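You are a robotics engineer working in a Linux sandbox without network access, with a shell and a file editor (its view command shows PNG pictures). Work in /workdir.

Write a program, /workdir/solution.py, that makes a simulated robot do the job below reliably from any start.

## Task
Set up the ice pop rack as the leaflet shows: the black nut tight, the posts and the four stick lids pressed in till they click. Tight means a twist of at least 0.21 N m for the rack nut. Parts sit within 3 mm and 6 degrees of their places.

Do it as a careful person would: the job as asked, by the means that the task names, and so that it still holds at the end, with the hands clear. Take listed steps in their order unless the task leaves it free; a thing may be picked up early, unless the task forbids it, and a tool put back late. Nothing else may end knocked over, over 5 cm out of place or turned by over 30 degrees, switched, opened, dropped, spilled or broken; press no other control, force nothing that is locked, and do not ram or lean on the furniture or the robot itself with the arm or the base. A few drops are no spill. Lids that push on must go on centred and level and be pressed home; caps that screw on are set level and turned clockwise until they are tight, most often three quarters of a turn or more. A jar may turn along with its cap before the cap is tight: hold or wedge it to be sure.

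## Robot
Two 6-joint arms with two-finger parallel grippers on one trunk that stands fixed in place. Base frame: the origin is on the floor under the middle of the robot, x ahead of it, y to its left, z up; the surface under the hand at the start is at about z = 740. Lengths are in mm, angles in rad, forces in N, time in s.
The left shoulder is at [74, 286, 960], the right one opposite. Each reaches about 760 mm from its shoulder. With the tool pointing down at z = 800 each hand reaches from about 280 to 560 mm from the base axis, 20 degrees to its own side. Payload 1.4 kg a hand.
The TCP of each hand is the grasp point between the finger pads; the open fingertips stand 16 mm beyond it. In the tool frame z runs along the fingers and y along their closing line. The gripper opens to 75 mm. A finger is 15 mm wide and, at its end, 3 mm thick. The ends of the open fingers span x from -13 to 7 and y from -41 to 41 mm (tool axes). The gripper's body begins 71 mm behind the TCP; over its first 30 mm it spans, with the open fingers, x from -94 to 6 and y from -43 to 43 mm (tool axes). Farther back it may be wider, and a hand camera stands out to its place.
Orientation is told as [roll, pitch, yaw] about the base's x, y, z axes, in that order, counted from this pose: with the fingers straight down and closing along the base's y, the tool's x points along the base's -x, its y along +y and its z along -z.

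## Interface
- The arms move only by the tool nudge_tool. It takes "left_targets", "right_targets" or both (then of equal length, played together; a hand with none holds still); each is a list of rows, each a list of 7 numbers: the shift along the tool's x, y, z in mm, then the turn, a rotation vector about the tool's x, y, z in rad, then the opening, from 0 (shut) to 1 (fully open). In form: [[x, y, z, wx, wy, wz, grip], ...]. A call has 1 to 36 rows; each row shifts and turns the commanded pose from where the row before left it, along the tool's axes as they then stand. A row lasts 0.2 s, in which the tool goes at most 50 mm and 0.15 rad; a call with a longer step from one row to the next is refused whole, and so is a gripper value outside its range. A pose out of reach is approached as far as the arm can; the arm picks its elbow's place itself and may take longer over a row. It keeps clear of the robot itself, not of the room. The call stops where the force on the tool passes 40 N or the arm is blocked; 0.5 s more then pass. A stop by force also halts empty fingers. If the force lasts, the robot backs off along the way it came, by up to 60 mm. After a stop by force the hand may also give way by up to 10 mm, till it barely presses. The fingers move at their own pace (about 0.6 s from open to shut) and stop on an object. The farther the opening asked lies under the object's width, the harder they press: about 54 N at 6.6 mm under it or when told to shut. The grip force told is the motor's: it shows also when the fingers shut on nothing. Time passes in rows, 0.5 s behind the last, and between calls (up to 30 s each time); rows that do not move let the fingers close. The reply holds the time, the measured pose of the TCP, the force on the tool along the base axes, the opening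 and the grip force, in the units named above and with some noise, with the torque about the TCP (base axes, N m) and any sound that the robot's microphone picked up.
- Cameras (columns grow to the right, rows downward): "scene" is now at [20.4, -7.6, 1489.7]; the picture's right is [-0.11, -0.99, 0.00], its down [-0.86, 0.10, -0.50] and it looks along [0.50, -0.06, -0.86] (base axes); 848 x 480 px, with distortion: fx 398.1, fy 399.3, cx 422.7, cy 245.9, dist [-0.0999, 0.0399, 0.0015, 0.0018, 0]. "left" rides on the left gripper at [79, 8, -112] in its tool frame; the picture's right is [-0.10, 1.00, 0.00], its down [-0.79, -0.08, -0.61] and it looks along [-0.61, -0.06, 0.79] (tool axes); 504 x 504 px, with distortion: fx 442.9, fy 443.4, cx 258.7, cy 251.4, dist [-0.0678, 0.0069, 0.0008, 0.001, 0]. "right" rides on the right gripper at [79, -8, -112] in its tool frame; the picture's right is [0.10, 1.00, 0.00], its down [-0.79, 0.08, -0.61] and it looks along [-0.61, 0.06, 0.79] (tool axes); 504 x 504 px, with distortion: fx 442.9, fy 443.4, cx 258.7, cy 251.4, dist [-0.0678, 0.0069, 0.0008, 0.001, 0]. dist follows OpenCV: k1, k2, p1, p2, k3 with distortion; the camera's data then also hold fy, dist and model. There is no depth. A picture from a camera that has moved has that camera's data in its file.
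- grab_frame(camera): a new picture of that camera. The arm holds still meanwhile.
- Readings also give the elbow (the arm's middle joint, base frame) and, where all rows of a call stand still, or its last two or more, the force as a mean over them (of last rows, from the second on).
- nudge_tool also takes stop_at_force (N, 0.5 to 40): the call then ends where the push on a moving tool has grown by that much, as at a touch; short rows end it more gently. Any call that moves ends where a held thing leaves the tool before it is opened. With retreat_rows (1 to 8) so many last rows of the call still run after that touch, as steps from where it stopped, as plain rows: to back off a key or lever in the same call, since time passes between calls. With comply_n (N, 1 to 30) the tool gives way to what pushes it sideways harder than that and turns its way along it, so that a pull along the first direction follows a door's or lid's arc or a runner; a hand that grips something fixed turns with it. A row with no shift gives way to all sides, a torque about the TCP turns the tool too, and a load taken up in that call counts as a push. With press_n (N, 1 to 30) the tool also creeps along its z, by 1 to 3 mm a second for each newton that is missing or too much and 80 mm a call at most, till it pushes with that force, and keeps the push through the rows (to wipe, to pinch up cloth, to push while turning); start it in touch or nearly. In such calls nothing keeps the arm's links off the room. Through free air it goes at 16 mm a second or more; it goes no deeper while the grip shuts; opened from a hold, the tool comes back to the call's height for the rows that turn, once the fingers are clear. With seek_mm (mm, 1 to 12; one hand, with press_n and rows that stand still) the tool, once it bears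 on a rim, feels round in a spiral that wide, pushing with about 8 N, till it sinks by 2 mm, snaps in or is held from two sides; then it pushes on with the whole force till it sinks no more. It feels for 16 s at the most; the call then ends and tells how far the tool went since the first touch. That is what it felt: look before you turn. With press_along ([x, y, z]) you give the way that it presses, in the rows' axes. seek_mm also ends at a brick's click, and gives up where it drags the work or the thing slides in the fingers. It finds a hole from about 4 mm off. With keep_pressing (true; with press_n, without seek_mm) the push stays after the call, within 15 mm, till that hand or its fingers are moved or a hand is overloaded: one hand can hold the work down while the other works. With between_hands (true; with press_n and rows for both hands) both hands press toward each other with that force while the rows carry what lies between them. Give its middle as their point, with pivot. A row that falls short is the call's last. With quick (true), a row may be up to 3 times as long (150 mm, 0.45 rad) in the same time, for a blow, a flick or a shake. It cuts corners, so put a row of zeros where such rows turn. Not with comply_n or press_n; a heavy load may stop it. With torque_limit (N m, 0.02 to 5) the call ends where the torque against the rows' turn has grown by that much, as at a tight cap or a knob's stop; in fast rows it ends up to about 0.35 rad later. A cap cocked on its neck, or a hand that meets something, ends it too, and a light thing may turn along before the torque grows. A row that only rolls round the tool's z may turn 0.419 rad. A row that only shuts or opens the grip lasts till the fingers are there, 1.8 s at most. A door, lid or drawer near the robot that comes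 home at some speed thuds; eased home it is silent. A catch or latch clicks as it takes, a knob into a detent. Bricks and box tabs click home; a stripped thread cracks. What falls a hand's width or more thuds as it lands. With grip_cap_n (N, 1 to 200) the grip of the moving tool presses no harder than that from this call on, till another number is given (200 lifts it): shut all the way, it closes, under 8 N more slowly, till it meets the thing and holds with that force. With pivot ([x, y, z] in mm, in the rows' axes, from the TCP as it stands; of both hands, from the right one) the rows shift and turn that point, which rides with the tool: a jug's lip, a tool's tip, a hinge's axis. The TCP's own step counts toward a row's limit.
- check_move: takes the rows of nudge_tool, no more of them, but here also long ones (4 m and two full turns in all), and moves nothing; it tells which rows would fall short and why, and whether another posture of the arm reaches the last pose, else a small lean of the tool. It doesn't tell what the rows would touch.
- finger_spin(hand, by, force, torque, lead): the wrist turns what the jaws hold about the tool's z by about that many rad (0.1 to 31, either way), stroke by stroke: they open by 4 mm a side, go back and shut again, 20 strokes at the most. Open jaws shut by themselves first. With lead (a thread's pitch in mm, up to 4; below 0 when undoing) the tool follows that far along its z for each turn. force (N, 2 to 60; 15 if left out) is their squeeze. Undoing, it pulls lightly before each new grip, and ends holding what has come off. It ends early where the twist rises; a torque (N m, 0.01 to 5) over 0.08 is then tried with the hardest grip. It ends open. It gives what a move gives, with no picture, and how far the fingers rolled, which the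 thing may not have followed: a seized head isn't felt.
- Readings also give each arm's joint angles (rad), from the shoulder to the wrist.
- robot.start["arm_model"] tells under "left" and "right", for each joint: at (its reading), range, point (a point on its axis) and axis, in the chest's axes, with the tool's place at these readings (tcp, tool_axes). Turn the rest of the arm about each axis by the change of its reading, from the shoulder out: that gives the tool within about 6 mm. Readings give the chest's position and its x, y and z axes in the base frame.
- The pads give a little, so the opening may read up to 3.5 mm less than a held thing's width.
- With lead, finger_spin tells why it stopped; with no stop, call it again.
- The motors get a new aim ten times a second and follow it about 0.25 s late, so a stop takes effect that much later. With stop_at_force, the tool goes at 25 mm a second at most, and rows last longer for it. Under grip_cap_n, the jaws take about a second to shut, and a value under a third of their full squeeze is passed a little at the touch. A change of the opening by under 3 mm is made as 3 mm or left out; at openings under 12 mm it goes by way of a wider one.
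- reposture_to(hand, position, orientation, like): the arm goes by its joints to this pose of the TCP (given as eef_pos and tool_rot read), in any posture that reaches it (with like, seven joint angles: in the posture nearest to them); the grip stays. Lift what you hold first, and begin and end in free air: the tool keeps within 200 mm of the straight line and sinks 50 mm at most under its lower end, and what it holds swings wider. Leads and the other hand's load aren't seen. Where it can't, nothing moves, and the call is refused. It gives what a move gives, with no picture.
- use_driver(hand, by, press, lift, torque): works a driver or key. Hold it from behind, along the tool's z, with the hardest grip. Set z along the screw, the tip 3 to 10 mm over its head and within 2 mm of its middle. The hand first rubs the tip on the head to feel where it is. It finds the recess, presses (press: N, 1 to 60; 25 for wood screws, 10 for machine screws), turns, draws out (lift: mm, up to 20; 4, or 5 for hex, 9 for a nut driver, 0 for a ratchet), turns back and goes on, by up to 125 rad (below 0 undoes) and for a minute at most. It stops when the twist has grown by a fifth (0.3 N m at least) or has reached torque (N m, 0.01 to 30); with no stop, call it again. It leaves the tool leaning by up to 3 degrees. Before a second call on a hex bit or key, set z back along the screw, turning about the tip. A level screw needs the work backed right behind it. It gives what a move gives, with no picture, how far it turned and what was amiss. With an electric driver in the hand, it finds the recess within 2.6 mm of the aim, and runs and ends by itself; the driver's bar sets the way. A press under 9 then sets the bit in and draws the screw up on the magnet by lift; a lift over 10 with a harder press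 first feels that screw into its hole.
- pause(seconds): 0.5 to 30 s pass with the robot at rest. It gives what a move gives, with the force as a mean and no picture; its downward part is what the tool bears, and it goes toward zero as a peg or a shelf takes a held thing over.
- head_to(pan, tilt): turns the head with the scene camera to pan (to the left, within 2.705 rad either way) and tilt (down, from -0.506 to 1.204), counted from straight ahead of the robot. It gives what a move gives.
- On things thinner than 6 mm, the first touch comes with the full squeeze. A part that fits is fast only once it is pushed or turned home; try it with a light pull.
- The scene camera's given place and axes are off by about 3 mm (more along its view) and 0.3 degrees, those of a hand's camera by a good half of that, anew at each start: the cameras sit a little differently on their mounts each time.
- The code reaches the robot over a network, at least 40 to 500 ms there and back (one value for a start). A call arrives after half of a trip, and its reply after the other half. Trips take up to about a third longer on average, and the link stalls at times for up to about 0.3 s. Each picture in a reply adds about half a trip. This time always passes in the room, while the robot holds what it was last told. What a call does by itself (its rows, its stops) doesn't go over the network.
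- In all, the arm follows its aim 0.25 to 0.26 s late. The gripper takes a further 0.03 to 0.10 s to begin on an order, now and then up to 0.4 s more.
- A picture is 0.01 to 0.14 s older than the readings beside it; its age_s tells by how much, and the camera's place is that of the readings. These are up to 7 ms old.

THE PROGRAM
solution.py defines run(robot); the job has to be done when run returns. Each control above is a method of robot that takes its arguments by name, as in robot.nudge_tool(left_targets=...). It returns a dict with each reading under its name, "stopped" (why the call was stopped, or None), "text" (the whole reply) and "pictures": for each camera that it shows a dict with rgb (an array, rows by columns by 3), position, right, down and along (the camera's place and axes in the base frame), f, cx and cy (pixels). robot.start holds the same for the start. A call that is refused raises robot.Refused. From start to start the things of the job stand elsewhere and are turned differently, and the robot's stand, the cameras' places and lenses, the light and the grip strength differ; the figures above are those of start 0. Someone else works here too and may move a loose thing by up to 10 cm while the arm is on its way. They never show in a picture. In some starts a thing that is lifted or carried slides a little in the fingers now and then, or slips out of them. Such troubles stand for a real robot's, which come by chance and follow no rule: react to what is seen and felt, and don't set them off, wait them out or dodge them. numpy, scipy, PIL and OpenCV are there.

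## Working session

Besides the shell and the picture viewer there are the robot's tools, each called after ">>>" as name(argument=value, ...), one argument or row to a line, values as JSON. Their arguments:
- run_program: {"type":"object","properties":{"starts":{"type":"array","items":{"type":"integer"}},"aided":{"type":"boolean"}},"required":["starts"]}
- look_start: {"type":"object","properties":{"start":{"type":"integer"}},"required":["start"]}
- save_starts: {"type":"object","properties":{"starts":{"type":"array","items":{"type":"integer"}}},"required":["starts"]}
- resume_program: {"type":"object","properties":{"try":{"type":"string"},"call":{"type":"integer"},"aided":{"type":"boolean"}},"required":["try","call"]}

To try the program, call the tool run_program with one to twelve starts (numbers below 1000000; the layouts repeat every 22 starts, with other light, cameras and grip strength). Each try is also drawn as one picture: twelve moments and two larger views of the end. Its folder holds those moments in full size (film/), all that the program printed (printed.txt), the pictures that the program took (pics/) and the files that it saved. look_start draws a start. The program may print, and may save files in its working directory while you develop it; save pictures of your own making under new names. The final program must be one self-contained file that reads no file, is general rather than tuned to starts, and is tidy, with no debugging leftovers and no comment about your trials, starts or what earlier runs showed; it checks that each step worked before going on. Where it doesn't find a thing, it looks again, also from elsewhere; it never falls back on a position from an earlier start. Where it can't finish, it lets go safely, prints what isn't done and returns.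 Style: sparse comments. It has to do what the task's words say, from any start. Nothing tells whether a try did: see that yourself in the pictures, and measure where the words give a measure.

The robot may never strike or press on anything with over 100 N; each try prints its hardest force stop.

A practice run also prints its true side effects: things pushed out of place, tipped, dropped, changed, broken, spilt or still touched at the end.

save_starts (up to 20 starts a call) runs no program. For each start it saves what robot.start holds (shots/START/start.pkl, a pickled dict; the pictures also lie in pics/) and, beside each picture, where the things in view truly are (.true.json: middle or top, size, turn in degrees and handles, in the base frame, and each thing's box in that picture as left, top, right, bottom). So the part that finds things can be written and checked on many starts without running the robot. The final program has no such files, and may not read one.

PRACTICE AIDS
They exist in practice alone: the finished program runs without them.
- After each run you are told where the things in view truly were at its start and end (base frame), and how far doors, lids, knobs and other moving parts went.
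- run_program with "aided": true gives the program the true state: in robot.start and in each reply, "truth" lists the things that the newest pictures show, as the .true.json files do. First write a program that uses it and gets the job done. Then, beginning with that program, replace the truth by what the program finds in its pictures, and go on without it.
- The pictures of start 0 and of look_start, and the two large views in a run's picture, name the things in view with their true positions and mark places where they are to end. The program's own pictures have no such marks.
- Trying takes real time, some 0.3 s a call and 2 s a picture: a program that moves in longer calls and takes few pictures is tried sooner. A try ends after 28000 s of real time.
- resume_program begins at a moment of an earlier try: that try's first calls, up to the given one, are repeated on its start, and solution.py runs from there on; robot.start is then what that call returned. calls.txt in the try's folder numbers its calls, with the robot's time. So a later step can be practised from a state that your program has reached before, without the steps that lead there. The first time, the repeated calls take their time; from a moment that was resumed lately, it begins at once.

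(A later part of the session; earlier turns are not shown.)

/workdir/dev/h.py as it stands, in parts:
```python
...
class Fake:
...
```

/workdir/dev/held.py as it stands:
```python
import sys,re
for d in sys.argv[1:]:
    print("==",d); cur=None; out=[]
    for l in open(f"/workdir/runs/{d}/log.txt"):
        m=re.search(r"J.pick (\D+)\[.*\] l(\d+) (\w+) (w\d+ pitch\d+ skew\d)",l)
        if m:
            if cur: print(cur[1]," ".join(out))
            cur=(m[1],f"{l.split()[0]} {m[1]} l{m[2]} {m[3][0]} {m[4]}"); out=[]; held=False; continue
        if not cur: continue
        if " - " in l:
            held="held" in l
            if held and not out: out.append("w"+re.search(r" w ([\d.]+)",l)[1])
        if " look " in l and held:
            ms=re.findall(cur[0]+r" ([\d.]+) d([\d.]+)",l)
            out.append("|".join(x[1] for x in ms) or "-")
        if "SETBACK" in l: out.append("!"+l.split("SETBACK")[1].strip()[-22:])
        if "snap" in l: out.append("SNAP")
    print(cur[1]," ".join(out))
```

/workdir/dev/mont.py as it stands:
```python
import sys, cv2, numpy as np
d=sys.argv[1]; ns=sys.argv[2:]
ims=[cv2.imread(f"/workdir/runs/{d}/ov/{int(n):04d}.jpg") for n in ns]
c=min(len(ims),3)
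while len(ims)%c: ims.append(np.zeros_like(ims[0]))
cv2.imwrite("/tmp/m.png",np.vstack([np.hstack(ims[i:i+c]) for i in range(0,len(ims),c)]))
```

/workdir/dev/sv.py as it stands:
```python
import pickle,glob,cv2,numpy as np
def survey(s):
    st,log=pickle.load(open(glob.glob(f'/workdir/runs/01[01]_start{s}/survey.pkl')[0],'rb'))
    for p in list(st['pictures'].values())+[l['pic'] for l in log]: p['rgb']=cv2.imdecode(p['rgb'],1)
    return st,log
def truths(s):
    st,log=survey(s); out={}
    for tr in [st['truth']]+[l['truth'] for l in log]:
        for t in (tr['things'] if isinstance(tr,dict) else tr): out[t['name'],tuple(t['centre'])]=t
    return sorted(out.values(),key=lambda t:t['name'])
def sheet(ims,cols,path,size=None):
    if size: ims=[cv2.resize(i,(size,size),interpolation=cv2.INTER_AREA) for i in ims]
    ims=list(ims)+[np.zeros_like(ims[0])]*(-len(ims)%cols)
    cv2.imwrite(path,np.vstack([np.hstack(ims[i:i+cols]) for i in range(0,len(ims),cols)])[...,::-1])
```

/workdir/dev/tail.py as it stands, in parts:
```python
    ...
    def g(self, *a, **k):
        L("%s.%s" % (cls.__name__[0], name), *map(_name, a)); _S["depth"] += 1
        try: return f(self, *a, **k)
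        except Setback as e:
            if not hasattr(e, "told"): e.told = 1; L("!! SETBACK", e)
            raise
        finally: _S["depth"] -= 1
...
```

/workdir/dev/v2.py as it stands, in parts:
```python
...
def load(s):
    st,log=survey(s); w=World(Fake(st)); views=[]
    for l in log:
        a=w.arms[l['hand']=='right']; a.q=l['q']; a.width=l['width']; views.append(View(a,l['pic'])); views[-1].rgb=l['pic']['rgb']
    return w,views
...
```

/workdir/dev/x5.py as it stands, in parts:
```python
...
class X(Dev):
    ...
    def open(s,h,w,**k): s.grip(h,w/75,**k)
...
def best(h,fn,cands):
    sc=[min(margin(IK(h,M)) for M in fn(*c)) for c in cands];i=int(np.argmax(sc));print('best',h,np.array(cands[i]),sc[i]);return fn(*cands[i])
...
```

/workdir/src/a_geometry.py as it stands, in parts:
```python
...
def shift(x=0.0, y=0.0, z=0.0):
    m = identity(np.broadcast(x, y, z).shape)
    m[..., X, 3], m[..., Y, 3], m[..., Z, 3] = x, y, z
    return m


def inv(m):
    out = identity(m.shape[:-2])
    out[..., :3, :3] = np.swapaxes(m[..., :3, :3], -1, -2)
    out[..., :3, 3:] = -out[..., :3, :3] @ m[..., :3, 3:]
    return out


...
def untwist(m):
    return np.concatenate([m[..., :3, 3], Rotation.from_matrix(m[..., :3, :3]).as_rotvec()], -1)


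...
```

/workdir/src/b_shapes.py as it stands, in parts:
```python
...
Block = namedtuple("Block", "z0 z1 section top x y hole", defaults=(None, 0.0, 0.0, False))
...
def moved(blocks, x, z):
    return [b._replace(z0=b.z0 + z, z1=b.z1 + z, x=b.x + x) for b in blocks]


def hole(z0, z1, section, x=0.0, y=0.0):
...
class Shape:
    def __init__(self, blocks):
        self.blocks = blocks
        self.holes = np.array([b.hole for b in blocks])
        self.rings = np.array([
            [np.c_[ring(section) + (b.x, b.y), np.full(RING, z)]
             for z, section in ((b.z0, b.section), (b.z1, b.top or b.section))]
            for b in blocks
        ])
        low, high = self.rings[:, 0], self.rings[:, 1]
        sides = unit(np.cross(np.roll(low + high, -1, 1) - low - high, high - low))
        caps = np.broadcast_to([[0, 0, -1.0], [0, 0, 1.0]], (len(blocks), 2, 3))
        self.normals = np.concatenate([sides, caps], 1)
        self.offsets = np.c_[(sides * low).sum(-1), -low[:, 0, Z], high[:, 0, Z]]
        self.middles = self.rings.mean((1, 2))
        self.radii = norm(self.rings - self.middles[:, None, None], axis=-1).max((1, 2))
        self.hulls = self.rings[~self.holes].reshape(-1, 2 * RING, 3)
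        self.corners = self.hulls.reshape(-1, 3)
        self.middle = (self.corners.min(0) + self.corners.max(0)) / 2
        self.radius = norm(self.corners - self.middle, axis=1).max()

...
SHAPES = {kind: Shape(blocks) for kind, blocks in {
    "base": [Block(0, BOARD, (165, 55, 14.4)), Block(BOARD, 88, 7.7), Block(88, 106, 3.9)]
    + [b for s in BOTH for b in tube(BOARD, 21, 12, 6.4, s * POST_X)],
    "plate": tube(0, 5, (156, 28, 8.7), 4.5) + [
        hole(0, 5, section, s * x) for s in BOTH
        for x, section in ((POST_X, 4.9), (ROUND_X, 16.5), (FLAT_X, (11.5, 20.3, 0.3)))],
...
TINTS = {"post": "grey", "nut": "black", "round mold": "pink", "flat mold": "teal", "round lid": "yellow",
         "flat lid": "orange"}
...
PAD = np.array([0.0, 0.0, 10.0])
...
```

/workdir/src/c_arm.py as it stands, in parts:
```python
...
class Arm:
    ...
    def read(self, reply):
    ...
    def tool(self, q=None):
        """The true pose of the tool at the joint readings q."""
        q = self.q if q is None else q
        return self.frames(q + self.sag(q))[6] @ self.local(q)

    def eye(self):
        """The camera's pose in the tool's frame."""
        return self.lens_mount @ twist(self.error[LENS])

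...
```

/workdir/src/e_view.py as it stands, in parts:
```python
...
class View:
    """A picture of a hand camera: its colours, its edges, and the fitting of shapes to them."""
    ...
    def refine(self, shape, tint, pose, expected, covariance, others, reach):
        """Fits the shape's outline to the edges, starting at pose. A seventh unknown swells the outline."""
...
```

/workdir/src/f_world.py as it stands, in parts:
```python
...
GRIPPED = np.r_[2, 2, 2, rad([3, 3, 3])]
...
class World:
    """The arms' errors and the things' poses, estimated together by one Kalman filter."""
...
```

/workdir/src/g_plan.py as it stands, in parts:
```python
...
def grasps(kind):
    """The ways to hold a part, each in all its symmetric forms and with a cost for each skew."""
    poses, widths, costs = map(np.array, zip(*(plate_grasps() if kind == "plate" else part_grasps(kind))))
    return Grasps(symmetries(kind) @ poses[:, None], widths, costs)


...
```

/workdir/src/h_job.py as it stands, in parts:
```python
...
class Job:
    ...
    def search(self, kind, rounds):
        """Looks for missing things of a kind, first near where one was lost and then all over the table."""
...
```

View /tmp/m.png

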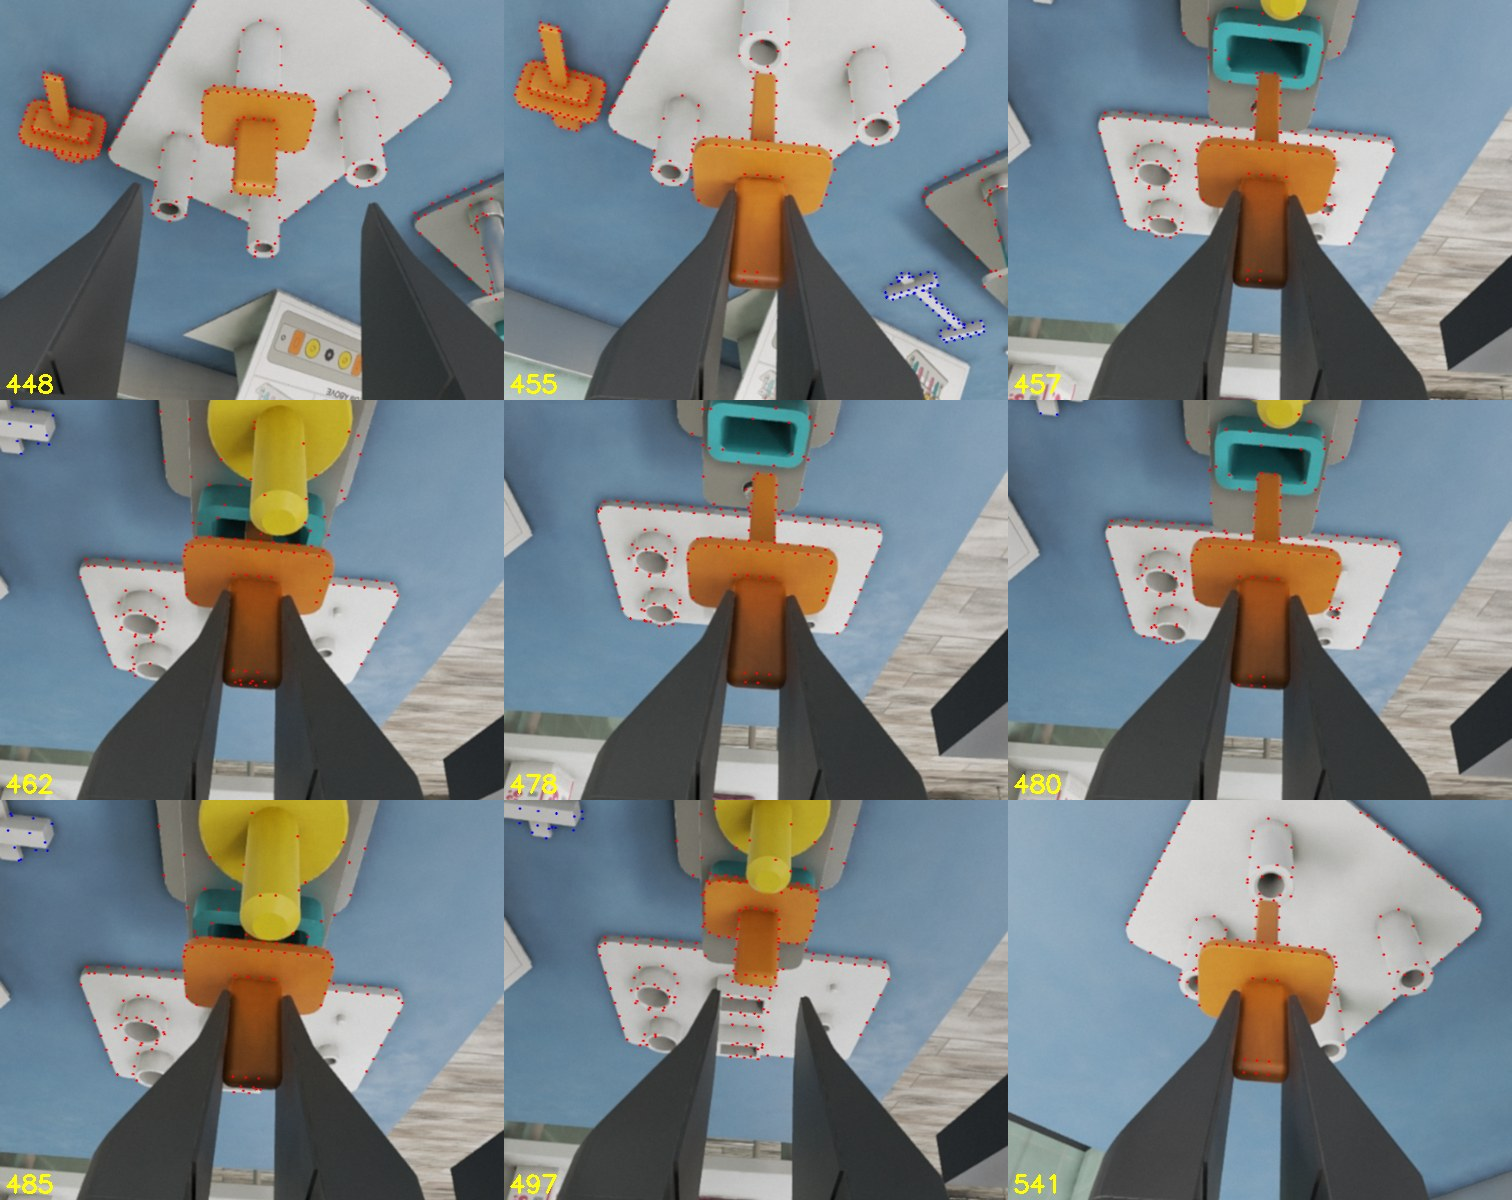

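```bash
cd /workdir; ls runs/013_start2/pics | sed -n '1,6p;150,156p'; cat runs/013_start2/pics/$(ls runs/013_start2/pics | grep json | tail -1); echo; cat dev/h.py; cat dev/m1.py; cat dev/par.sh; cat dev/build.sh
```

```text
000_left.json
000_left.png
000_right.json
000_right.png
000_scene.json
000_scene.png
478_right.png
480_right.json
480_right.png
486_right.json
486_right.png
488_right.json
488_right.png
{"position": [406.2, -49.2, 1037.8], "right": [0.9959, 0.0896, 0.0163], "down": [0.0538, -0.7223, 0.6895], "along": [0.0735, -0.6858, -0.7241], "f": 442.9, "cx": 258.7, "cy": 251.4, "fy": 443.4, "dist": [-0.0678, 0.0069, 0.0008, 0.001, 0], "model": "radial", "age_s": 0.047}
"offline harness"
import sys,time; sys.path.insert(0,'/workdir/dev')
import glob
exec('\n'.join(open(f).read() for f in sorted(glob.glob('/workdir/src/[a-z]_*.py'))))
from sv import *
np.set_printoptions(suppress=True,linewidth=170,precision=2)
class Fake:
    def __init__(s,st): s.start=st
def draw(view,im,shape,pose,others=(),col=(255,0,0),k=1):
    o,_=view.outline(shape,pose,others,500)
    for p in view.pixels(apply(pose,o.points)): cv2.circle(im,tuple(np.int32(((p+.5)*k-.5)*8)),5,col,-1,cv2.LINE_AA,3)
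NAMES={'mold plate':'plate','round pop mold':'round mold','flat pop mold':'flat mold','rack post':'post','rack nut':'nut','round stick lid':'round lid','flat stick lid':'flat lid','rack base':'base'}
# kinematic mock: exercises the job logic without vision
from p1 import *
import types
class Mock:
    class Refused(Exception): pass
    def __init__(s,st):
        s.start=st; s.r={k:v for k,v in st.items() if k!='pictures'}; s.t=0; s.calls=0; s.turned=0; s.gap=(1e9,); s.press=0
        s.pose={n:Arm(s,n).pose for n in('left','right')}
    def nudge_tool(s,left_targets=None,right_targets=None,**k):
        n='left' if left_targets else 'right'; rows=np.array(left_targets or right_targets); a=s.job.world.arms[n=='right']; r=s.r
        assert len(rows)<=36 and norm(rows[:,:3],axis=1).max()<=50 and norm(rows[:,3:6],axis=1).max()<=.15,rows
        for row in rows:
            s.pose[n]=s.pose[n]@twist(row[:6]); q=solve(a.side,s.pose[n])
            if slack(q)<-.03: print('LIMIT',n,q,[f.name for f in traceback.extract_stack()[-6:-2]])
        P=s.pose[n]; r[n+'_eef_pos']=P[:3,3]; r[n+'_tool_rot']=Rotation.from_matrix(P[:3,:3]@DOWN[:3,:3]).as_euler('xyz')
        r[n+'_grip_width']=rows[-1,6]*75 or s.width-1.2; r['stopped']=None; r['text']=''; r[n+'_ft_force']=[0,0,0]
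        if 'press' in [f.name for f in traceback.extract_stack()]: r['text']='heard: snap'
        if 'torque_limit' in k:
            s.turned+=norm(rows[:,3:6],axis=1).sum()
            if s.turned>38.5: r['stopped']='torque'
        s.t+=.2*len(rows)+.8; s.calls+=1
        return r
import traceback
def look(self,arm):
    self.robot.t+=.4; self.robot.looks+=1; return types.SimpleNamespace(used={t:.9 for t in self.things})
World.look=look
_pick=Job.pick; _put=Job.put; _drive=Job.drive;_rec=Job.install
def pick(self,plan):
    self.world.robot.width=plan.width; OUT.append('%s %s%s%.0f'%(plan.thing.kind.replace('round ','r').replace('flat ','f'),plan.arm.name[0].upper(),'~'*int(plan.skew>0),np.degrees(np.arccos(-plan.grasp[2,2])))); _pick(self,plan)
def install(self,kind):
    try: _rec(self,kind)
    except Setback as e: OUT.append('!!'+str(e)); raise
Job.pick=pick; Job.install=install
if __name__=='__main__':
  for s in map(int,sys.argv[1:]):
    w=world(s); m=Mock(w.robot.start); m.looks=0; job=m.job=Job(m); w.robot=m; job.world=w; OUT=[]; t0=time.time()
    for a in w.arms: a.robot=m
    job.survey=lambda:None
    try: job.work(); job.leave()
    except Setback as e: OUT.append('FAIL '+str(e))
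    print(s,'cpu %.0f sim %.0f calls %d looks %d'%(time.time()-t0,m.t,m.calls,m.looks),', '.join(OUT),flush=True)
export OMP_NUM_THREADS=1 OPENBLAS_NUM_THREADS=1
python $1 0 1 2 3 4 5 6 7 8 9 > o0.txt 2>&1 & python $1 10 11 12 13 14 15 16 17 18 19 > o1.txt 2>&1; wait; cat o0.txt o1.txt
cd /workdir; cat src/[a-z]_*.py $@ > solution.py; python -c "import solution" ; wc -l solution.py; date
```

```bash
cd /workdir; ls runs/013_start2/pics | grep png | tr '\n' ' '; echo; ls runs/013_start2/ov | tr '\n' ' '
```

```text
000_left.png 000_right.png 000_scene.png 004_left.png 006_left.png 009_left.png 011_left.png 014_left.png 018_right.png 020_right.png 023_right.png 025_right.png 028_right.png 030_right.png 033_right.png 037_left.png 046_left.png 049_left.png 051_left.png 066_right.png 074_right.png 091_right.png 094_left.png 102_left.png 105_left.png 120_left.png 124_right.png 131_right.png 133_right.png 136_right.png 146_right.png 150_left.png 152_left.png 160_left.png 162_left.png 172_right.png 265_right.png 267_right.png 275_right.png 277_right.png 284_right.png 286_right.png 293_right.png 295_right.png 305_right.png 307_right.png 315_right.png 317_right.png 326_right.png 330_left.png 337_left.png 339_left.png 349_left.png 353_right.png 355_right.png 357_right.png 364_right.png 366_right.png 374_right.png 382_left.png 389_left.png 397_left.png 410_left.png 413_right.png 420_right.png 422_right.png 427_right.png 435_right.png 443_right.png 451_right.png 462_right.png 464_right.png 472_right.png 476_right.png 478_right.png 480_right.png 486_right.png 488_right.png 497_right.png 504_right.png 506_right.png 511_right.png 528_right.png 530_right.png 535_right.png 547_right.png 549_right.png 555_right.png 558_right.png 567_right.png 575_right.png 577_right.png 585_right.png 593_right.png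 595_right.png 599_right.png 612_right.png 614_right.png 621_right.png 634_right.png 
0003.jpg 0005.jpg 0007.jpg 0009.jpg 0011.jpg 0014.jpg 0016.jpg 0018.jpg 0020.jpg 0022.jpg 0024.jpg 0026.jpg 0029.jpg 0036.jpg 0038.jpg 0040.jpg 0052.jpg 0059.jpg 0073.jpg 0076.jpg 0083.jpg 0085.jpg 0099.jpg 0102.jpg 0108.jpg 0110.jpg 0113.jpg 0122.jpg 0125.jpg 0127.jpg 0134.jpg 0136.jpg 0145.jpg 0227.jpg 0229.jpg 0236.jpg 0238.jpg 0245.jpg 0247.jpg 0253.jpg 0255.jpg 0265.jpg 0267.jpg 0274.jpg 0276.jpg 0285.jpg 0288.jpg 0295.jpg 0297.jpg 0307.jpg 0310.jpg 0312.jpg 0314.jpg 0321.jpg 0323.jpg 0330.jpg 0338.jpg 0345.jpg 0352.jpg 0365.jpg 0368.jpg 0374.jpg 0376.jpg 0381.jpg 0389.jpg 0397.jpg 0404.jpg 0415.jpg 0417.jpg 0424.jpg 0428.jpg 0430.jpg 0432.jpg 0438.jpg 0440.jpg 0448.jpg 0455.jpg 0457.jpg 0462.jpg 0478.jpg 0480.jpg 0485.jpg 0497.jpg 0499.jpg 0505.jpg 0507.jpg 0516.jpg 0524.jpg 0526.jpg 0534.jpg 0541.jpg 0543.jpg 0547.jpg 0560.jpg 0562.jpg 0569.jpg 0581.jpg 
```

```bash
cd /workdir; cat > dev/sh1.py <<'E'
"held-part close-ups: gather views and initial poses"
from h import *
import re,pickle,os
def gather(runs,kinds):
    out=[]
    for d in runs:
        s=int(d.split('start')[1]); st=pickle.load(open(f'/workdir/shots/{s}/start.pkl','rb')); w=World(Fake(st))
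        pics=sorted(f for f in glob.glob(f'/workdir/runs/{d}/pics/*.png') if '/000_' not in f); k=-1; held=False; n=0
        for l in open(f'/workdir/runs/{d}/log.txt'):
            m=re.search(r"J.pick (\D+)\[.*\] l(\d+) (\w+) w(\d+) pitch(\d+)",l)
            if m: cur=m; n=0
            if ' - ' in l: held='held' in l; width=float(re.search(r" w (-?[\d.]+)",l)[1])
            if ' look ' in l:
                k+=1
                if held and cur[1] in kinds and n==0:
                    n+=1; arm=w.arms[cur[3]=='right']; arm.width=width; kind=cur[1]
                    v=View(arm,dict(rgb=cv2.imread(pics[k])[...,::-1].copy())); g=grasps(kind); best=None
                    for P,W in zip(g.poses,g.widths):
                        if round(W)==int(cur[4]) and abs(np.degrees(np.arccos(-P[0][2,2]))-int(cur[5]))<3:
                            p=arm.tool()@inv(P[0])
                            f=v.refine(SHAPES[kind],TINTS[kind],p,p,np.diag(GRIPPED**2),[],12)
                            if f.share>.3 and (best is None or f.score>best.score): best=f; p0=p
                    if best and best.score>.55: out.append((kind,v,best.pose,p0,pics[k],f"{d[-1]}/{l.split()[0]} w{cur[4]} p{cur[5]}"))
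    return out
if __name__=='__main__':
    for kind,v,p,p0,f,name in gather(['013_start%d'%i for i in range(4)],sys.argv[1:]):
        T=inv(v.arm.tool()); o=untwist(shift(*-PAD)@T@p@inv(T@p0)@shift(*PAD))
        print(kind,name,'%.2f'%v.refine(SHAPES[kind],TINTS[kind],p,p0,np.diag(GRIPPED**2),[],3).score,o[:3],np.degrees(o[3:]))
E
cd dev; python sh1.py "flat lid" "round lid"
```

```text
round lid 0/290 w14 p90 0.83 [-1.3  -0.37  0.85] [ 0.14 -1.04  0.1 ]
round lid 0/389 w6 p150 0.94 [ 1.55 -1.02  2.25] [-1.36 -1.56  0.52]
round lid 1/364 w14 p20 0.56 [ 0.35  0.13 -1.47] [-0.61  1.7  -1.18]
round lid 1/391 w6 p90 0.86 [-1.7  -0.05 -0.77] [ 0.2  -1.21  0.21]
round lid 1/435 w14 p10 0.68 [ 1.91  0.06 -0.66] [-0.22 -1.18  0.74]
flat lid 1/463 w10 p90 0.92 [-0.02 -0.05  1.62] [ 0.27  0.7  -0.38]
flat lid 1/482 w18 p80 0.70 [1.57 0.06 0.43] [-1.05 -0.41  0.13]
flat lid 1/501 w6 p30 0.95 [-2.41  0.11 -5.58] [ 0.1  -0.79  0.54]
flat lid 1/554 w18 p80 0.69 [ 0.63 -0.35  0.95] [ 0.45 -0.23 -0.51]
flat lid 1/587 w18 p80 0.69 [ 1.78 -0.14  0.67] [-0.36 -0.26  0.07]
flat lid 1/612 w6 p10 0.94 [-1.1  -0.04 -3.23] [ 0.23 -0.16  0.11]
round lid 2/321 w14 p10 0.88 [ 4.07 -2.1   7.82] [-1.98 -2.91  1.13]
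round lid 2/397 w14 p10 0.62 [ 0.01 -1.67 -2.43] [-0.68 -1.4   1.32]
flat lid 2/424 w10 p70 0.93 [ 1.6  -1.54 -3.07] [-1.09 -0.52 -0.19]
flat lid 2/455 w18 p20 0.89 [-5.19 -1.16 -1.22] [ 0.2   0.69 -0.02]
flat lid 2/524 w18 p80 0.68 [ 0.44 -1.42 -0.51] [-1.03 -0.72 -0.94]
flat lid 2/541 w18 p10 0.88 [-4.61 -1.22 -0.19] [-0.57  0.17  0.16]
flat lid 3/37 w10 p100 0.78 [-0.63  1.31  0.84] [0.15 1.88 0.27]
round lid 3/333 w14 p10 0.66 [-2.69  1.46 -0.27] [ 0.24 -1.46 -0.47]
round lid 3/402 w14 p10 0.66 [ 2.11 -0.36 -1.82] [-0.65  5.21  0.05]
flat lid 3/431 w18 p80 0.65 [-1.74  1.35 -0.07] [-0.14  0.05  0.22]
flat lid 3/454 w18 p20 0.92 [ 0.5   0.25 -1.96] [-0.12 -0.59 -0.23]
flat lid 3/481 w10 p60 0.87 [ 1.36  0.37 -1.89] [-0.04  0.63 -0.1 ]
flat lid 3/499 w18 p80 0.74 [0.8  0.07 2.96] [0.84 1.36 0.56]
flat lid 3/517 w18 p20 0.90 [-5.73  0.91 -1.13] [-0.17  0.37  0.25]
```

```bash
cd /workdir; python - <<'E'
import re
p='src/b_shapes.py'; s=open(p).read()
s=s.replace('''    def __init__(self, blocks):
        self.blocks = blocks''','''    def __init__(self, blocks, squeeze=np.eye(3)):
        self.blocks = blocks''')
s=s.replace('''            for b in blocks
        ])
''','''            for b in blocks
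        ]) @ squeeze
''')
open(p,'w').write(s)
E
cd dev; sed -i 's/if held and cur\[1\] in kinds and n==0:/if held and cur[1] in kinds and n<NMAX:/; s/^def gather(runs,kinds):/def gather(runs,kinds,NMAX=1):/; s/best.score>.55/best.score>.4/' sh1.py; cat > sh2.py <<'E'
from sh1 import *
for kind,v,p,p0,f,name in gather(['013_start%d'%i for i in range(4)],sys.argv[1:],3):
    y=(inv(p0)@v.arm.tool())[:3,1]; res=[]
    for s in np.arange(.88,1.031,.01):
        sh=Shape(SHAPES[kind].blocks,np.eye(3)-(1-s)*np.outer(y,y))
        f=max([v.refine(sh,TINTS[kind],q,p0,np.diag((2*GRIPPED)**2),[],r) for q,r in((p,5),(p0,12))],key=lambda f:f.score); res.append((f.score,s,f.pose))
    sc,s,P=max(res,key=lambda r:r[0]); T=inv(v.arm.tool()); o=untwist(shift(*-PAD)@T@P@inv(T@p0)@shift(*PAD))
    print(kind,name,'width %.1f  s %.2f score %.2f (1.0: %.2f)'%(v.arm.width,s,sc,res[12][0]),o[:3].round(1),np.degrees(o[3:]).round(1))
E
(python sh2.py "flat lid" "round mold"  | sort -k1,2 -k4,4 > o0.txt &  python sh2.py "round lid" "flat mold" | sort -k1,2 -k4,4 > o1.txt; wait); cat o0.txt o1.txt | sed -E 's/ +/ /g'
```

```text
flat lid 1/463 w10 p90 width 7.0 s 1.02 score 0.94 (1.0: 0.92) [-0.9 0.1 4. ] [ 0.3 1. -0.4]
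flat lid 1/465 w10 p90 width 7.0 s 1.03 score 0.90 (1.0: 0.86) [-1.4 0.2 5.2] [ 0.6 1.3 -0.2]
flat lid 2/424 w10 p70 width 17.0 s 1.02 score 0.94 (1.0: 0.94) [ 0.9 -1.4 -0.9] [-1.2 0.4 -0.2]
flat lid 3/37 w10 p100 width 16.9 s 1.02 score 0.82 (1.0: 0.78) [-1.5 1.2 2.9] [-0.1 2. 0.2]
flat lid 3/39 w10 p100 width 16.9 s 1.02 score 0.95 (1.0: 0.89) [-1.3 1.2 2.5] [0.3 2.2 0.1]
flat lid 3/481 w10 p60 width 16.9 s 1.01 score 0.89 (1.0: 0.88) [ 1.1 0.4 -1.7] [-0. 0.4 -0.1]
flat lid 3/483 w10 p60 width 16.9 s 1.01 score 0.90 (1.0: 0.88) [ 1.3 0.4 -1.6] [ 0.1 0.7 -0.2]
flat lid 1/482 w18 p80 width 7.0 s 0.93 score 0.94 (1.0: 0.86) [1.7 0.1 0.3] [-0.1 -0.4 0.4]
flat lid 1/484 w18 p80 width 7.0 s 0.93 score 0.92 (1.0: 0.82) [ 1.9 -0. -0. ] [-0.1 -0.5 0.4]
flat lid 1/554 w18 p80 width 7.0 s 0.92 score 0.93 (1.0: 0.85) [ 1.1 -0.2 0.4] [ 0.2 -0.1 -0.9]
flat lid 1/587 w18 p80 width 7.0 s 0.93 score 0.93 (1.0: 0.83) [ 1.9 -0. 0.5] [ 0.1 -0.3 0.1]
flat lid 1/589 w18 p80 width 7.0 s 0.93 score 0.91 (1.0: 0.83) [ 2.2 -0.1 -0. ] [ 0.4 -0.4 0.3]
flat lid 1/595 w18 p80 width 7.0 s 0.94 score 0.93 (1.0: 0.82) [1.8 0. 0.7] [0.3 0.4 0.4]
flat lid 2/455 w18 p20 width 17.0 s 0.93 score 0.93 (1.0: 0.88) [-1.6 -1.6 -9.2] [-0. -0.5 -0.1]
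flat lid 2/457 w18 p20 width 17.0 s 0.93 score 0.88 (1.0: 0.83) [-1.7 -1.6 -8.7] [-0.2 -0.5 -0.2]
flat lid 2/462 w18 p20 width 17.0 s 1.00 score 0.65 (1.0: 0.65) [ 1.1 -1.7 -1.4] [-0.2 0. -0. ]
flat lid 2/524 w18 p80 width 17.0 s 0.92 score 0.96 (1.0: 0.86) [ 0.9 -1.6 -1.3] [ 0.5 -0.5 -0.3]
flat lid 2/526 w18 p80 width 17.0 s 0.92 score 0.94 (1.0: 0.83) [ 1.1 -1.7 -1.6] [ 0. -0.7 -0.3]
flat lid 2/541 w18 p10 width 17.0 s 0.93 score 0.92 (1.0: 0.88) [-0.2 -1.7 -9.8] [-0.6 -0.8 0.1]
flat lid 2/543 w18 p10 width 17.0 s 0.92 score 0.90 (1.0: 0.86) [ 0.1 -1.7 -10.3] [-0.6 -0.8 0.4]
flat lid 2/547 w18 p10 width 17.0 s 0.97 score 0.74 (1.0: 0.71) [ 3.7 -1.9 -6.3] [-1.1 -4.7 -0.1]
flat lid 3/431 w18 p80 width 16.9 s 0.94 score 0.92 (1.0: 0.82) [-2.6 1.3 1.5] [ 0.2 -0.2 0.2]
flat lid 3/433 w18 p80 width 16.9 s 0.94 score 0.91 (1.0: 0.81) [-2.2 1.2 0.7] [ 0.2 -0.1 0.2]
flat lid 3/439 w18 p80 width 16.9 s 0.98 score 0.51 (1.0: 0.49) [-1.6 1.6 -0.3] [ 0.1 0.4 -0.4]
flat lid 3/454 w18 p20 width 16.9 s 1.01 score 0.93 (1.0: 0.93) [ 0.4 0.3 -1.7] [-0.1 -0.5 -0.1]
flat lid 3/456 w18 p20 width 16.9 s 1.00 score 0.92 (1.0: 0.92) [ 0.4 0.3 -1.6] [-0.1 -0.6 -0.2]
flat lid 3/461 w18 p20 width 16.9 s 0.97 score 0.68 (1.0: 0.65) [ 3. -0.3 -6.5] [-1.2 -7.1 -0.4]
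flat lid 3/499 w18 p80 width 16.9 s 0.94 score 0.93 (1.0: 0.83) [ 2.1 0.4 -0.3] [-0.4 -0.1 -0.2]
flat lid 3/501 w18 p80 width 16.9 s 0.92 score 0.93 (1.0: 0.82) [ 2.9 0.2 -1.7] [-0.2 -0.2 0. ]
flat lid 3/517 w18 p20 width 16.9 s 0.93 score 0.94 (1.0: 0.91) [-2.1 0.3 -9.4] [-0.5 -0.8 0.1]
flat lid 3/519 w18 p20 width 16.9 s 0.92 score 0.92 (1.0: 0.88) [ -1.5 0.2 -10.3] [-0.5 -1.1 -0.1]
flat lid 3/524 w18 p20 width 16.9 s 0.99 score 0.68 (1.0: 0.68) [ 1.6 0.3 -3.7] [-0. -3.8 0.1]
flat lid 1/501 w6 p30 width 7.0 s 1.03 score 0.95 (1.0: 0.95) [-3.3 0.3 -3.2] [ 0.2 -0.5 0.5]
flat lid 1/503 w6 p30 width 7.0 s 1.03 score 0.94 (1.0: 0.93) [0.8 0.3 3.4] [ 0.1 -0.4 0.3]
flat lid 1/510 w6 p30 width 7.0 s 1.03 score 0.70 (1.0: 0.69) [1.1 0.3 2.8] [ 0. -0.2 0.1]
flat lid 1/612 w6 p10 width 7.0 s 0.97 score 0.96 (1.0: 0.95) [ 0.4 -0.3 -7. ] [ 0.1 -0.4 0.2]
flat lid 1/614 w6 p10 width 7.0 s 1.02 score 0.93 (1.0: 0.92) [-2. 0.1 -1.2] [0.2 0.3 0.1]
flat lid 1/621 w6 p10 width 7.0 s 1.02 score 0.77 (1.0: 0.75) [-1.7 0.3 -1.3] [ 0.4 -1. -0.1]
round mold 0/202 w40 p20 width 38.2 s 1.00 score 0.77 (1.0: 0.77) [ 0. 0.5 -0.3] [ 1.2 -0.2 1.9]
round mold 0/204 w40 p20 width 38.2 s 1.01 score 0.87 (1.0: 0.84) [-0. 0.5 -0.3] [ 1.1 -0.1 1.2]
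round mold 0/225 w40 p10 width 38.7 s 1.01 score 0.66 (1.0: 0.66) [-2. -0.4 1.1] [-0.1 -0.2 -2.5]
round mold 0/227 w40 p10 width 38.7 s 1.01 score 0.63 (1.0: 0.61) [-1.8 -0.5 0.9] [-0.1 -0.3 -1.8]
round mold 1/257 w40 p20 width 7.0 s 1.00 score 0.75 (1.0: 0.75) [0.9 0.1 0. ] [-1.3 -0.7 -1.1]
round mold 1/259 w40 p20 width 7.0 s 1.02 score 0.82 (1.0: 0.81) [0.8 0. 0.1] [-0.5 -0.6 1.8]
round mold 1/277 w40 p30 width 38.5 s 1.03 score 0.80 (1.0: 0.77) [-0.6 -0.6 1.3] [-2.6 -0. -3.4]
round mold 2/236 w40 p20 width 17.0 s 0.99 score 0.72 (1.0: 0.71) [ 1.8 -1.4 -2.9] [-0.1 -0.1 -0.8]
round mold 2/238 w40 p20 width 17.0 s 1.01 score 0.79 (1.0: 0.79) [ 1.8 -1.5 -2.9] [ 0.5 -0. 0.7]
round mold 2/253 w40 p10 width 17.0 s 1.01 score 0.66 (1.0: 0.63) [ 0.1 -1.7 -0.9] [ 0.7 -0.4 -0.6]
round mold 2/255 w40 p10 width 17.0 s 1.01 score 0.74 (1.0: 0.72) [-0.1 -1.7 -0.5] [ 0.8 -0.3 -0.8]
round mold 3/226 w40 p10 width 16.9 s 1.02 score 0.58 (1.0: 0.57) [-0.2 0.3 -1.5] [-0.1 -0.4 -4.1]
round mold 3/228 w40 p10 width 16.9 s 1.00 score 0.61 (1.0: 0.61) [ 0.3 0.2 -2.1] [ 0.5 -0.4 -0.8]
round mold 3/248 w40 p10 width 16.9 s 1.02 score 0.57 (1.0: 0.56) [-4.1 1.3 1.4] [-0.1 -0.1 1.3]
round mold 3/250 w40 p10 width 16.9 s 0.97 score 0.58 (1.0: 0.57) [-2.9 1.3 -0.1] [-0.6 -0. -1.5]
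flat mold 1/319 w30 p30 width 29.1 s 0.90 score 0.82 (1.0: 0.78) [ 3.1 0.4 -4.2] [-1.4 2.6 -0.1]
flat mold 1/321 w30 p30 width 29.1 s 0.97 score 0.79 (1.0: 0.78) [-0.4 -0.6 1.5] [ 0.1 -0.1 1.5]
flat mold 0/246 w47 p60 width 4.7 s 1.01 score 0.92 (1.0: 0.89) [-1.7 -0.5 3.9] [0.1 0.9 0.1]
flat mold 0/248 w47 p60 width 4.7 s 1.03 score 0.93 (1.0: 0.90) [-2.4 -0.9 5. ] [3.4 0.7 2.1]
flat mold 0/267 w47 p70 width 12.4 s 1.00 score 0.92 (1.0: 0.92) [2. 0.7 1.4] [ 1.2 2.2 -0.5]
flat mold 0/269 w47 p70 width 12.4 s 1.02 score 0.94 (1.0: 0.94) [-0.5 0.4 5. ] [ 0.9 2.3 -0.6]
flat mold 1/298 w47 p40 width 29.1 s 1.02 score 0.82 (1.0: 0.80) [-2.2 -0.6 4.4] [-0.2 2.7 -0.5]
flat mold 2/274 w47 p40 width 12.6 s 1.01 score 0.70 (1.0: 0.69) [ 0.9 -1.5 -1.7] [ 0.7 -0.2 0. ]
flat mold 2/276 w47 p40 width 12.6 s 0.98 score 0.77 (1.0: 0.72) [ 3.1 -1.8 -3.7] [ 0.7 3.3 -0. ]
flat mold 2/295 w47 p40 width 12.7 s 1.02 score 0.86 (1.0: 0.84) [ 1.3 -2.1 4.2] [-0.6 3. -0.3]
flat mold 2/297 w47 p40 width 12.7 s 1.02 score 0.86 (1.0: 0.82) [ 1.5 -2.2 2.2] [ 0.8 -0.3 0.6]
flat mold 3/268 w47 p10 width 12.6 s 1.00 score 0.76 (1.0: 0.76) [ 1. 0.4 -1.8] [ 0. -0.5 0. ]
flat mold 3/270 w47 p10 width 12.6 s 1.00 score 0.61 (1.0: 0.61) [ 0.9 0.4 -1.5] [ 0.2 -0.5 0.2]
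flat mold 3/288 w47 p10 width 12.4 s 0.98 score 0.61 (1.0: 0.59) [-3.8 2. 1.4] [ 1.6 -0.7 1.2]
flat mold 3/290 w47 p10 width 12.4 s 1.02 score 0.67 (1.0: 0.66) [-4.7 1.4 2.8] [-0.3 -0.5 -0.2]
round lid 0/290 w14 p90 width 4.7 s 1.03 score 0.90 (1.0: 0.85) [-3.6 -0.1 5.8] [-0.4 0.9 0. ]
round lid 0/292 w14 p90 width 4.7 s 1.03 score 0.76 (1.0: 0.75) [-3.5 -0.2 5.8] [1. 1.1 0. ]
round lid 1/364 w14 p20 width 12.4 s 1.01 score 0.60 (1.0: 0.57) [ 0.4 0. -1.4] [-1.2 1.6 -2.3]
round lid 1/369 w14 p20 width 12.4 s 1.01 score 0.62 (1.0: 0.61) [ 0.2 0.1 -0.7] [-0.8 0.6 -1.9]
round lid 1/435 w14 p10 width 12.4 s 1.02 score 0.70 (1.0: 0.68) [1.3 0.3 0.5] [ 0.4 -0.5 2.3]
round lid 1/442 w14 p10 width 12.4 s 1.01 score 0.72 (1.0: 0.70) [ 1.7 0.1 -0.2] [-0.4 -0.8 -1.8]
round lid 2/321 w14 p10 width 12.6 s 1.00 score 0.88 (1.0: 0.88) [ 3.2 -1.7 9.9] [-1.1 -3.1 1.1]
round lid 2/323 w14 p10 width 12.6 s 1.00 score 0.92 (1.0: 0.92) [ 6.4 -2.1 2.1] [-1.1 -5.1 -0.4]
round lid 2/330 w14 p10 width 12.6 s 1.02 score 0.91 (1.0: 0.90) [ 5.4 -1.8 3.5] [-0.4 -4.5 -0.6]
round lid 2/345 w14 p20 width 12.7 s 1.03 score 0.59 (1.0: 0.56) [ 1.6 -2.4 2. ] [-0.3 0. 0.6]
round lid 2/352 w14 p20 width 12.7 s 1.02 score 0.62 (1.0: 0.58) [ 1.8 -2.3 1.3] [-0.5 0.3 -0. ]
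round lid 2/397 w14 p10 width 12.6 s 1.02 score 0.65 (1.0: 0.63) [-0.5 -1.6 -1.5] [-0.2 -0.8 3.2]
round lid 2/404 w14 p10 width 12.6 s 1.03 score 0.67 (1.0: 0.63) [-1. -1.4 -0.3] [0.1 0.3 0.1]
round lid 3/333 w14 p10 width 12.4 s 1.02 score 0.68 (1.0: 0.66) [-3.8 1.4 1.6] [0.6 0.4 2.6]
round lid 3/338 w14 p10 width 12.4 s 1.01 score 0.72 (1.0: 0.69) [ 3.1 1.2 -3.5] [-1. -5.1 0.3]
round lid 3/402 w14 p10 width 12.6 s 1.01 score 0.69 (1.0: 0.68) [ 2.4 -0.2 -2.2] [-0.5 5.6 -0.8]
round lid 3/407 w14 p10 width 12.6 s 1.03 score 0.72 (1.0: 0.68) [ 3.3 -0.6 -3.8] [-4.7 5.5 2.1]
round lid 0/389 w6 p150 width 4.7 s 1.00 score 0.96 (1.0: 0.96) [ 1.5 -1.1 2.6] [-1.5 -1.9 0.5]
round lid 0/391 w6 p150 width 4.7 s 1.01 score 0.95 (1.0: 0.95) [ 0.4 -0.8 5. ] [-1.3 -2.1 0.8]
round lid 1/391 w6 p90 width 12.4 s 1.03 score 0.89 (1.0: 0.86) [-2.8 0.2 2.3] [ 0.8 -0.5 0.1]
round lid 1/393 w6 p90 width 12.4 s 1.03 score 0.90 (1.0: 0.87) [-2.9 0.2 2.7] [ 0.6 -0. -0.1]
```

```bash
cd /workdir; cp -r src /tmp/src_013
cd dev; cat > sh3.py <<'E'
from sh1 import *
data=gather(['013_start%d'%i for i in range(4)],['flat lid'],2)
def ev(blocks):
    sc=[]
    for kind,v,p,p0,f,name in data:
        sq=.925 if 'w18' in name and name[:5] not in('3/454','3/456') else 1
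        sh=Shape(blocks,np.diag([1,sq,1]))
        sc.append(max(v.refine(sh,'orange',q,p0,np.diag((2*GRIPPED)**2),[],r).score for q,r in((p,6),(p0,12))))
    sc=np.array(sc); n=np.array([d[5] for d in data])
    return [round(sc[[w in x for x in n]].mean(),3) for w in('w18','w6','w10')]
B=SHAPES['flat lid'].blocks
for t,r,top in[(3,1,50.2),(3.5,2,50.2),(4,2,50.2),(4,3,50.2),(4,2,49.5),(4,3,49.5),(3.5,2,49.5)]:
    print(t,r,top,ev(B[:3]+[Block(11,top,(t,9,r))]))
E
python sh3.py
```

```text
3 1 50.2 [np.float64(0.926), np.float64(0.934), np.float64(0.875)]
3.5 2 50.2 [np.float64(0.918), np.float64(0.934), np.float64(0.875)]
4 2 50.2 [np.float64(0.914), np.float64(0.937), np.float64(0.87)]
4 3 50.2 [np.float64(0.909), np.float64(0.935), np.float64(0.883)]
4 2 49.5 [np.float64(0.916), np.float64(0.92), np.float64(0.885)]
4 3 49.5 [np.float64(0.917), np.float64(0.936), np.float64(0.897)]
3.5 2 49.5 [np.float64(0.911), np.float64(0.934), np.float64(0.887)]
```

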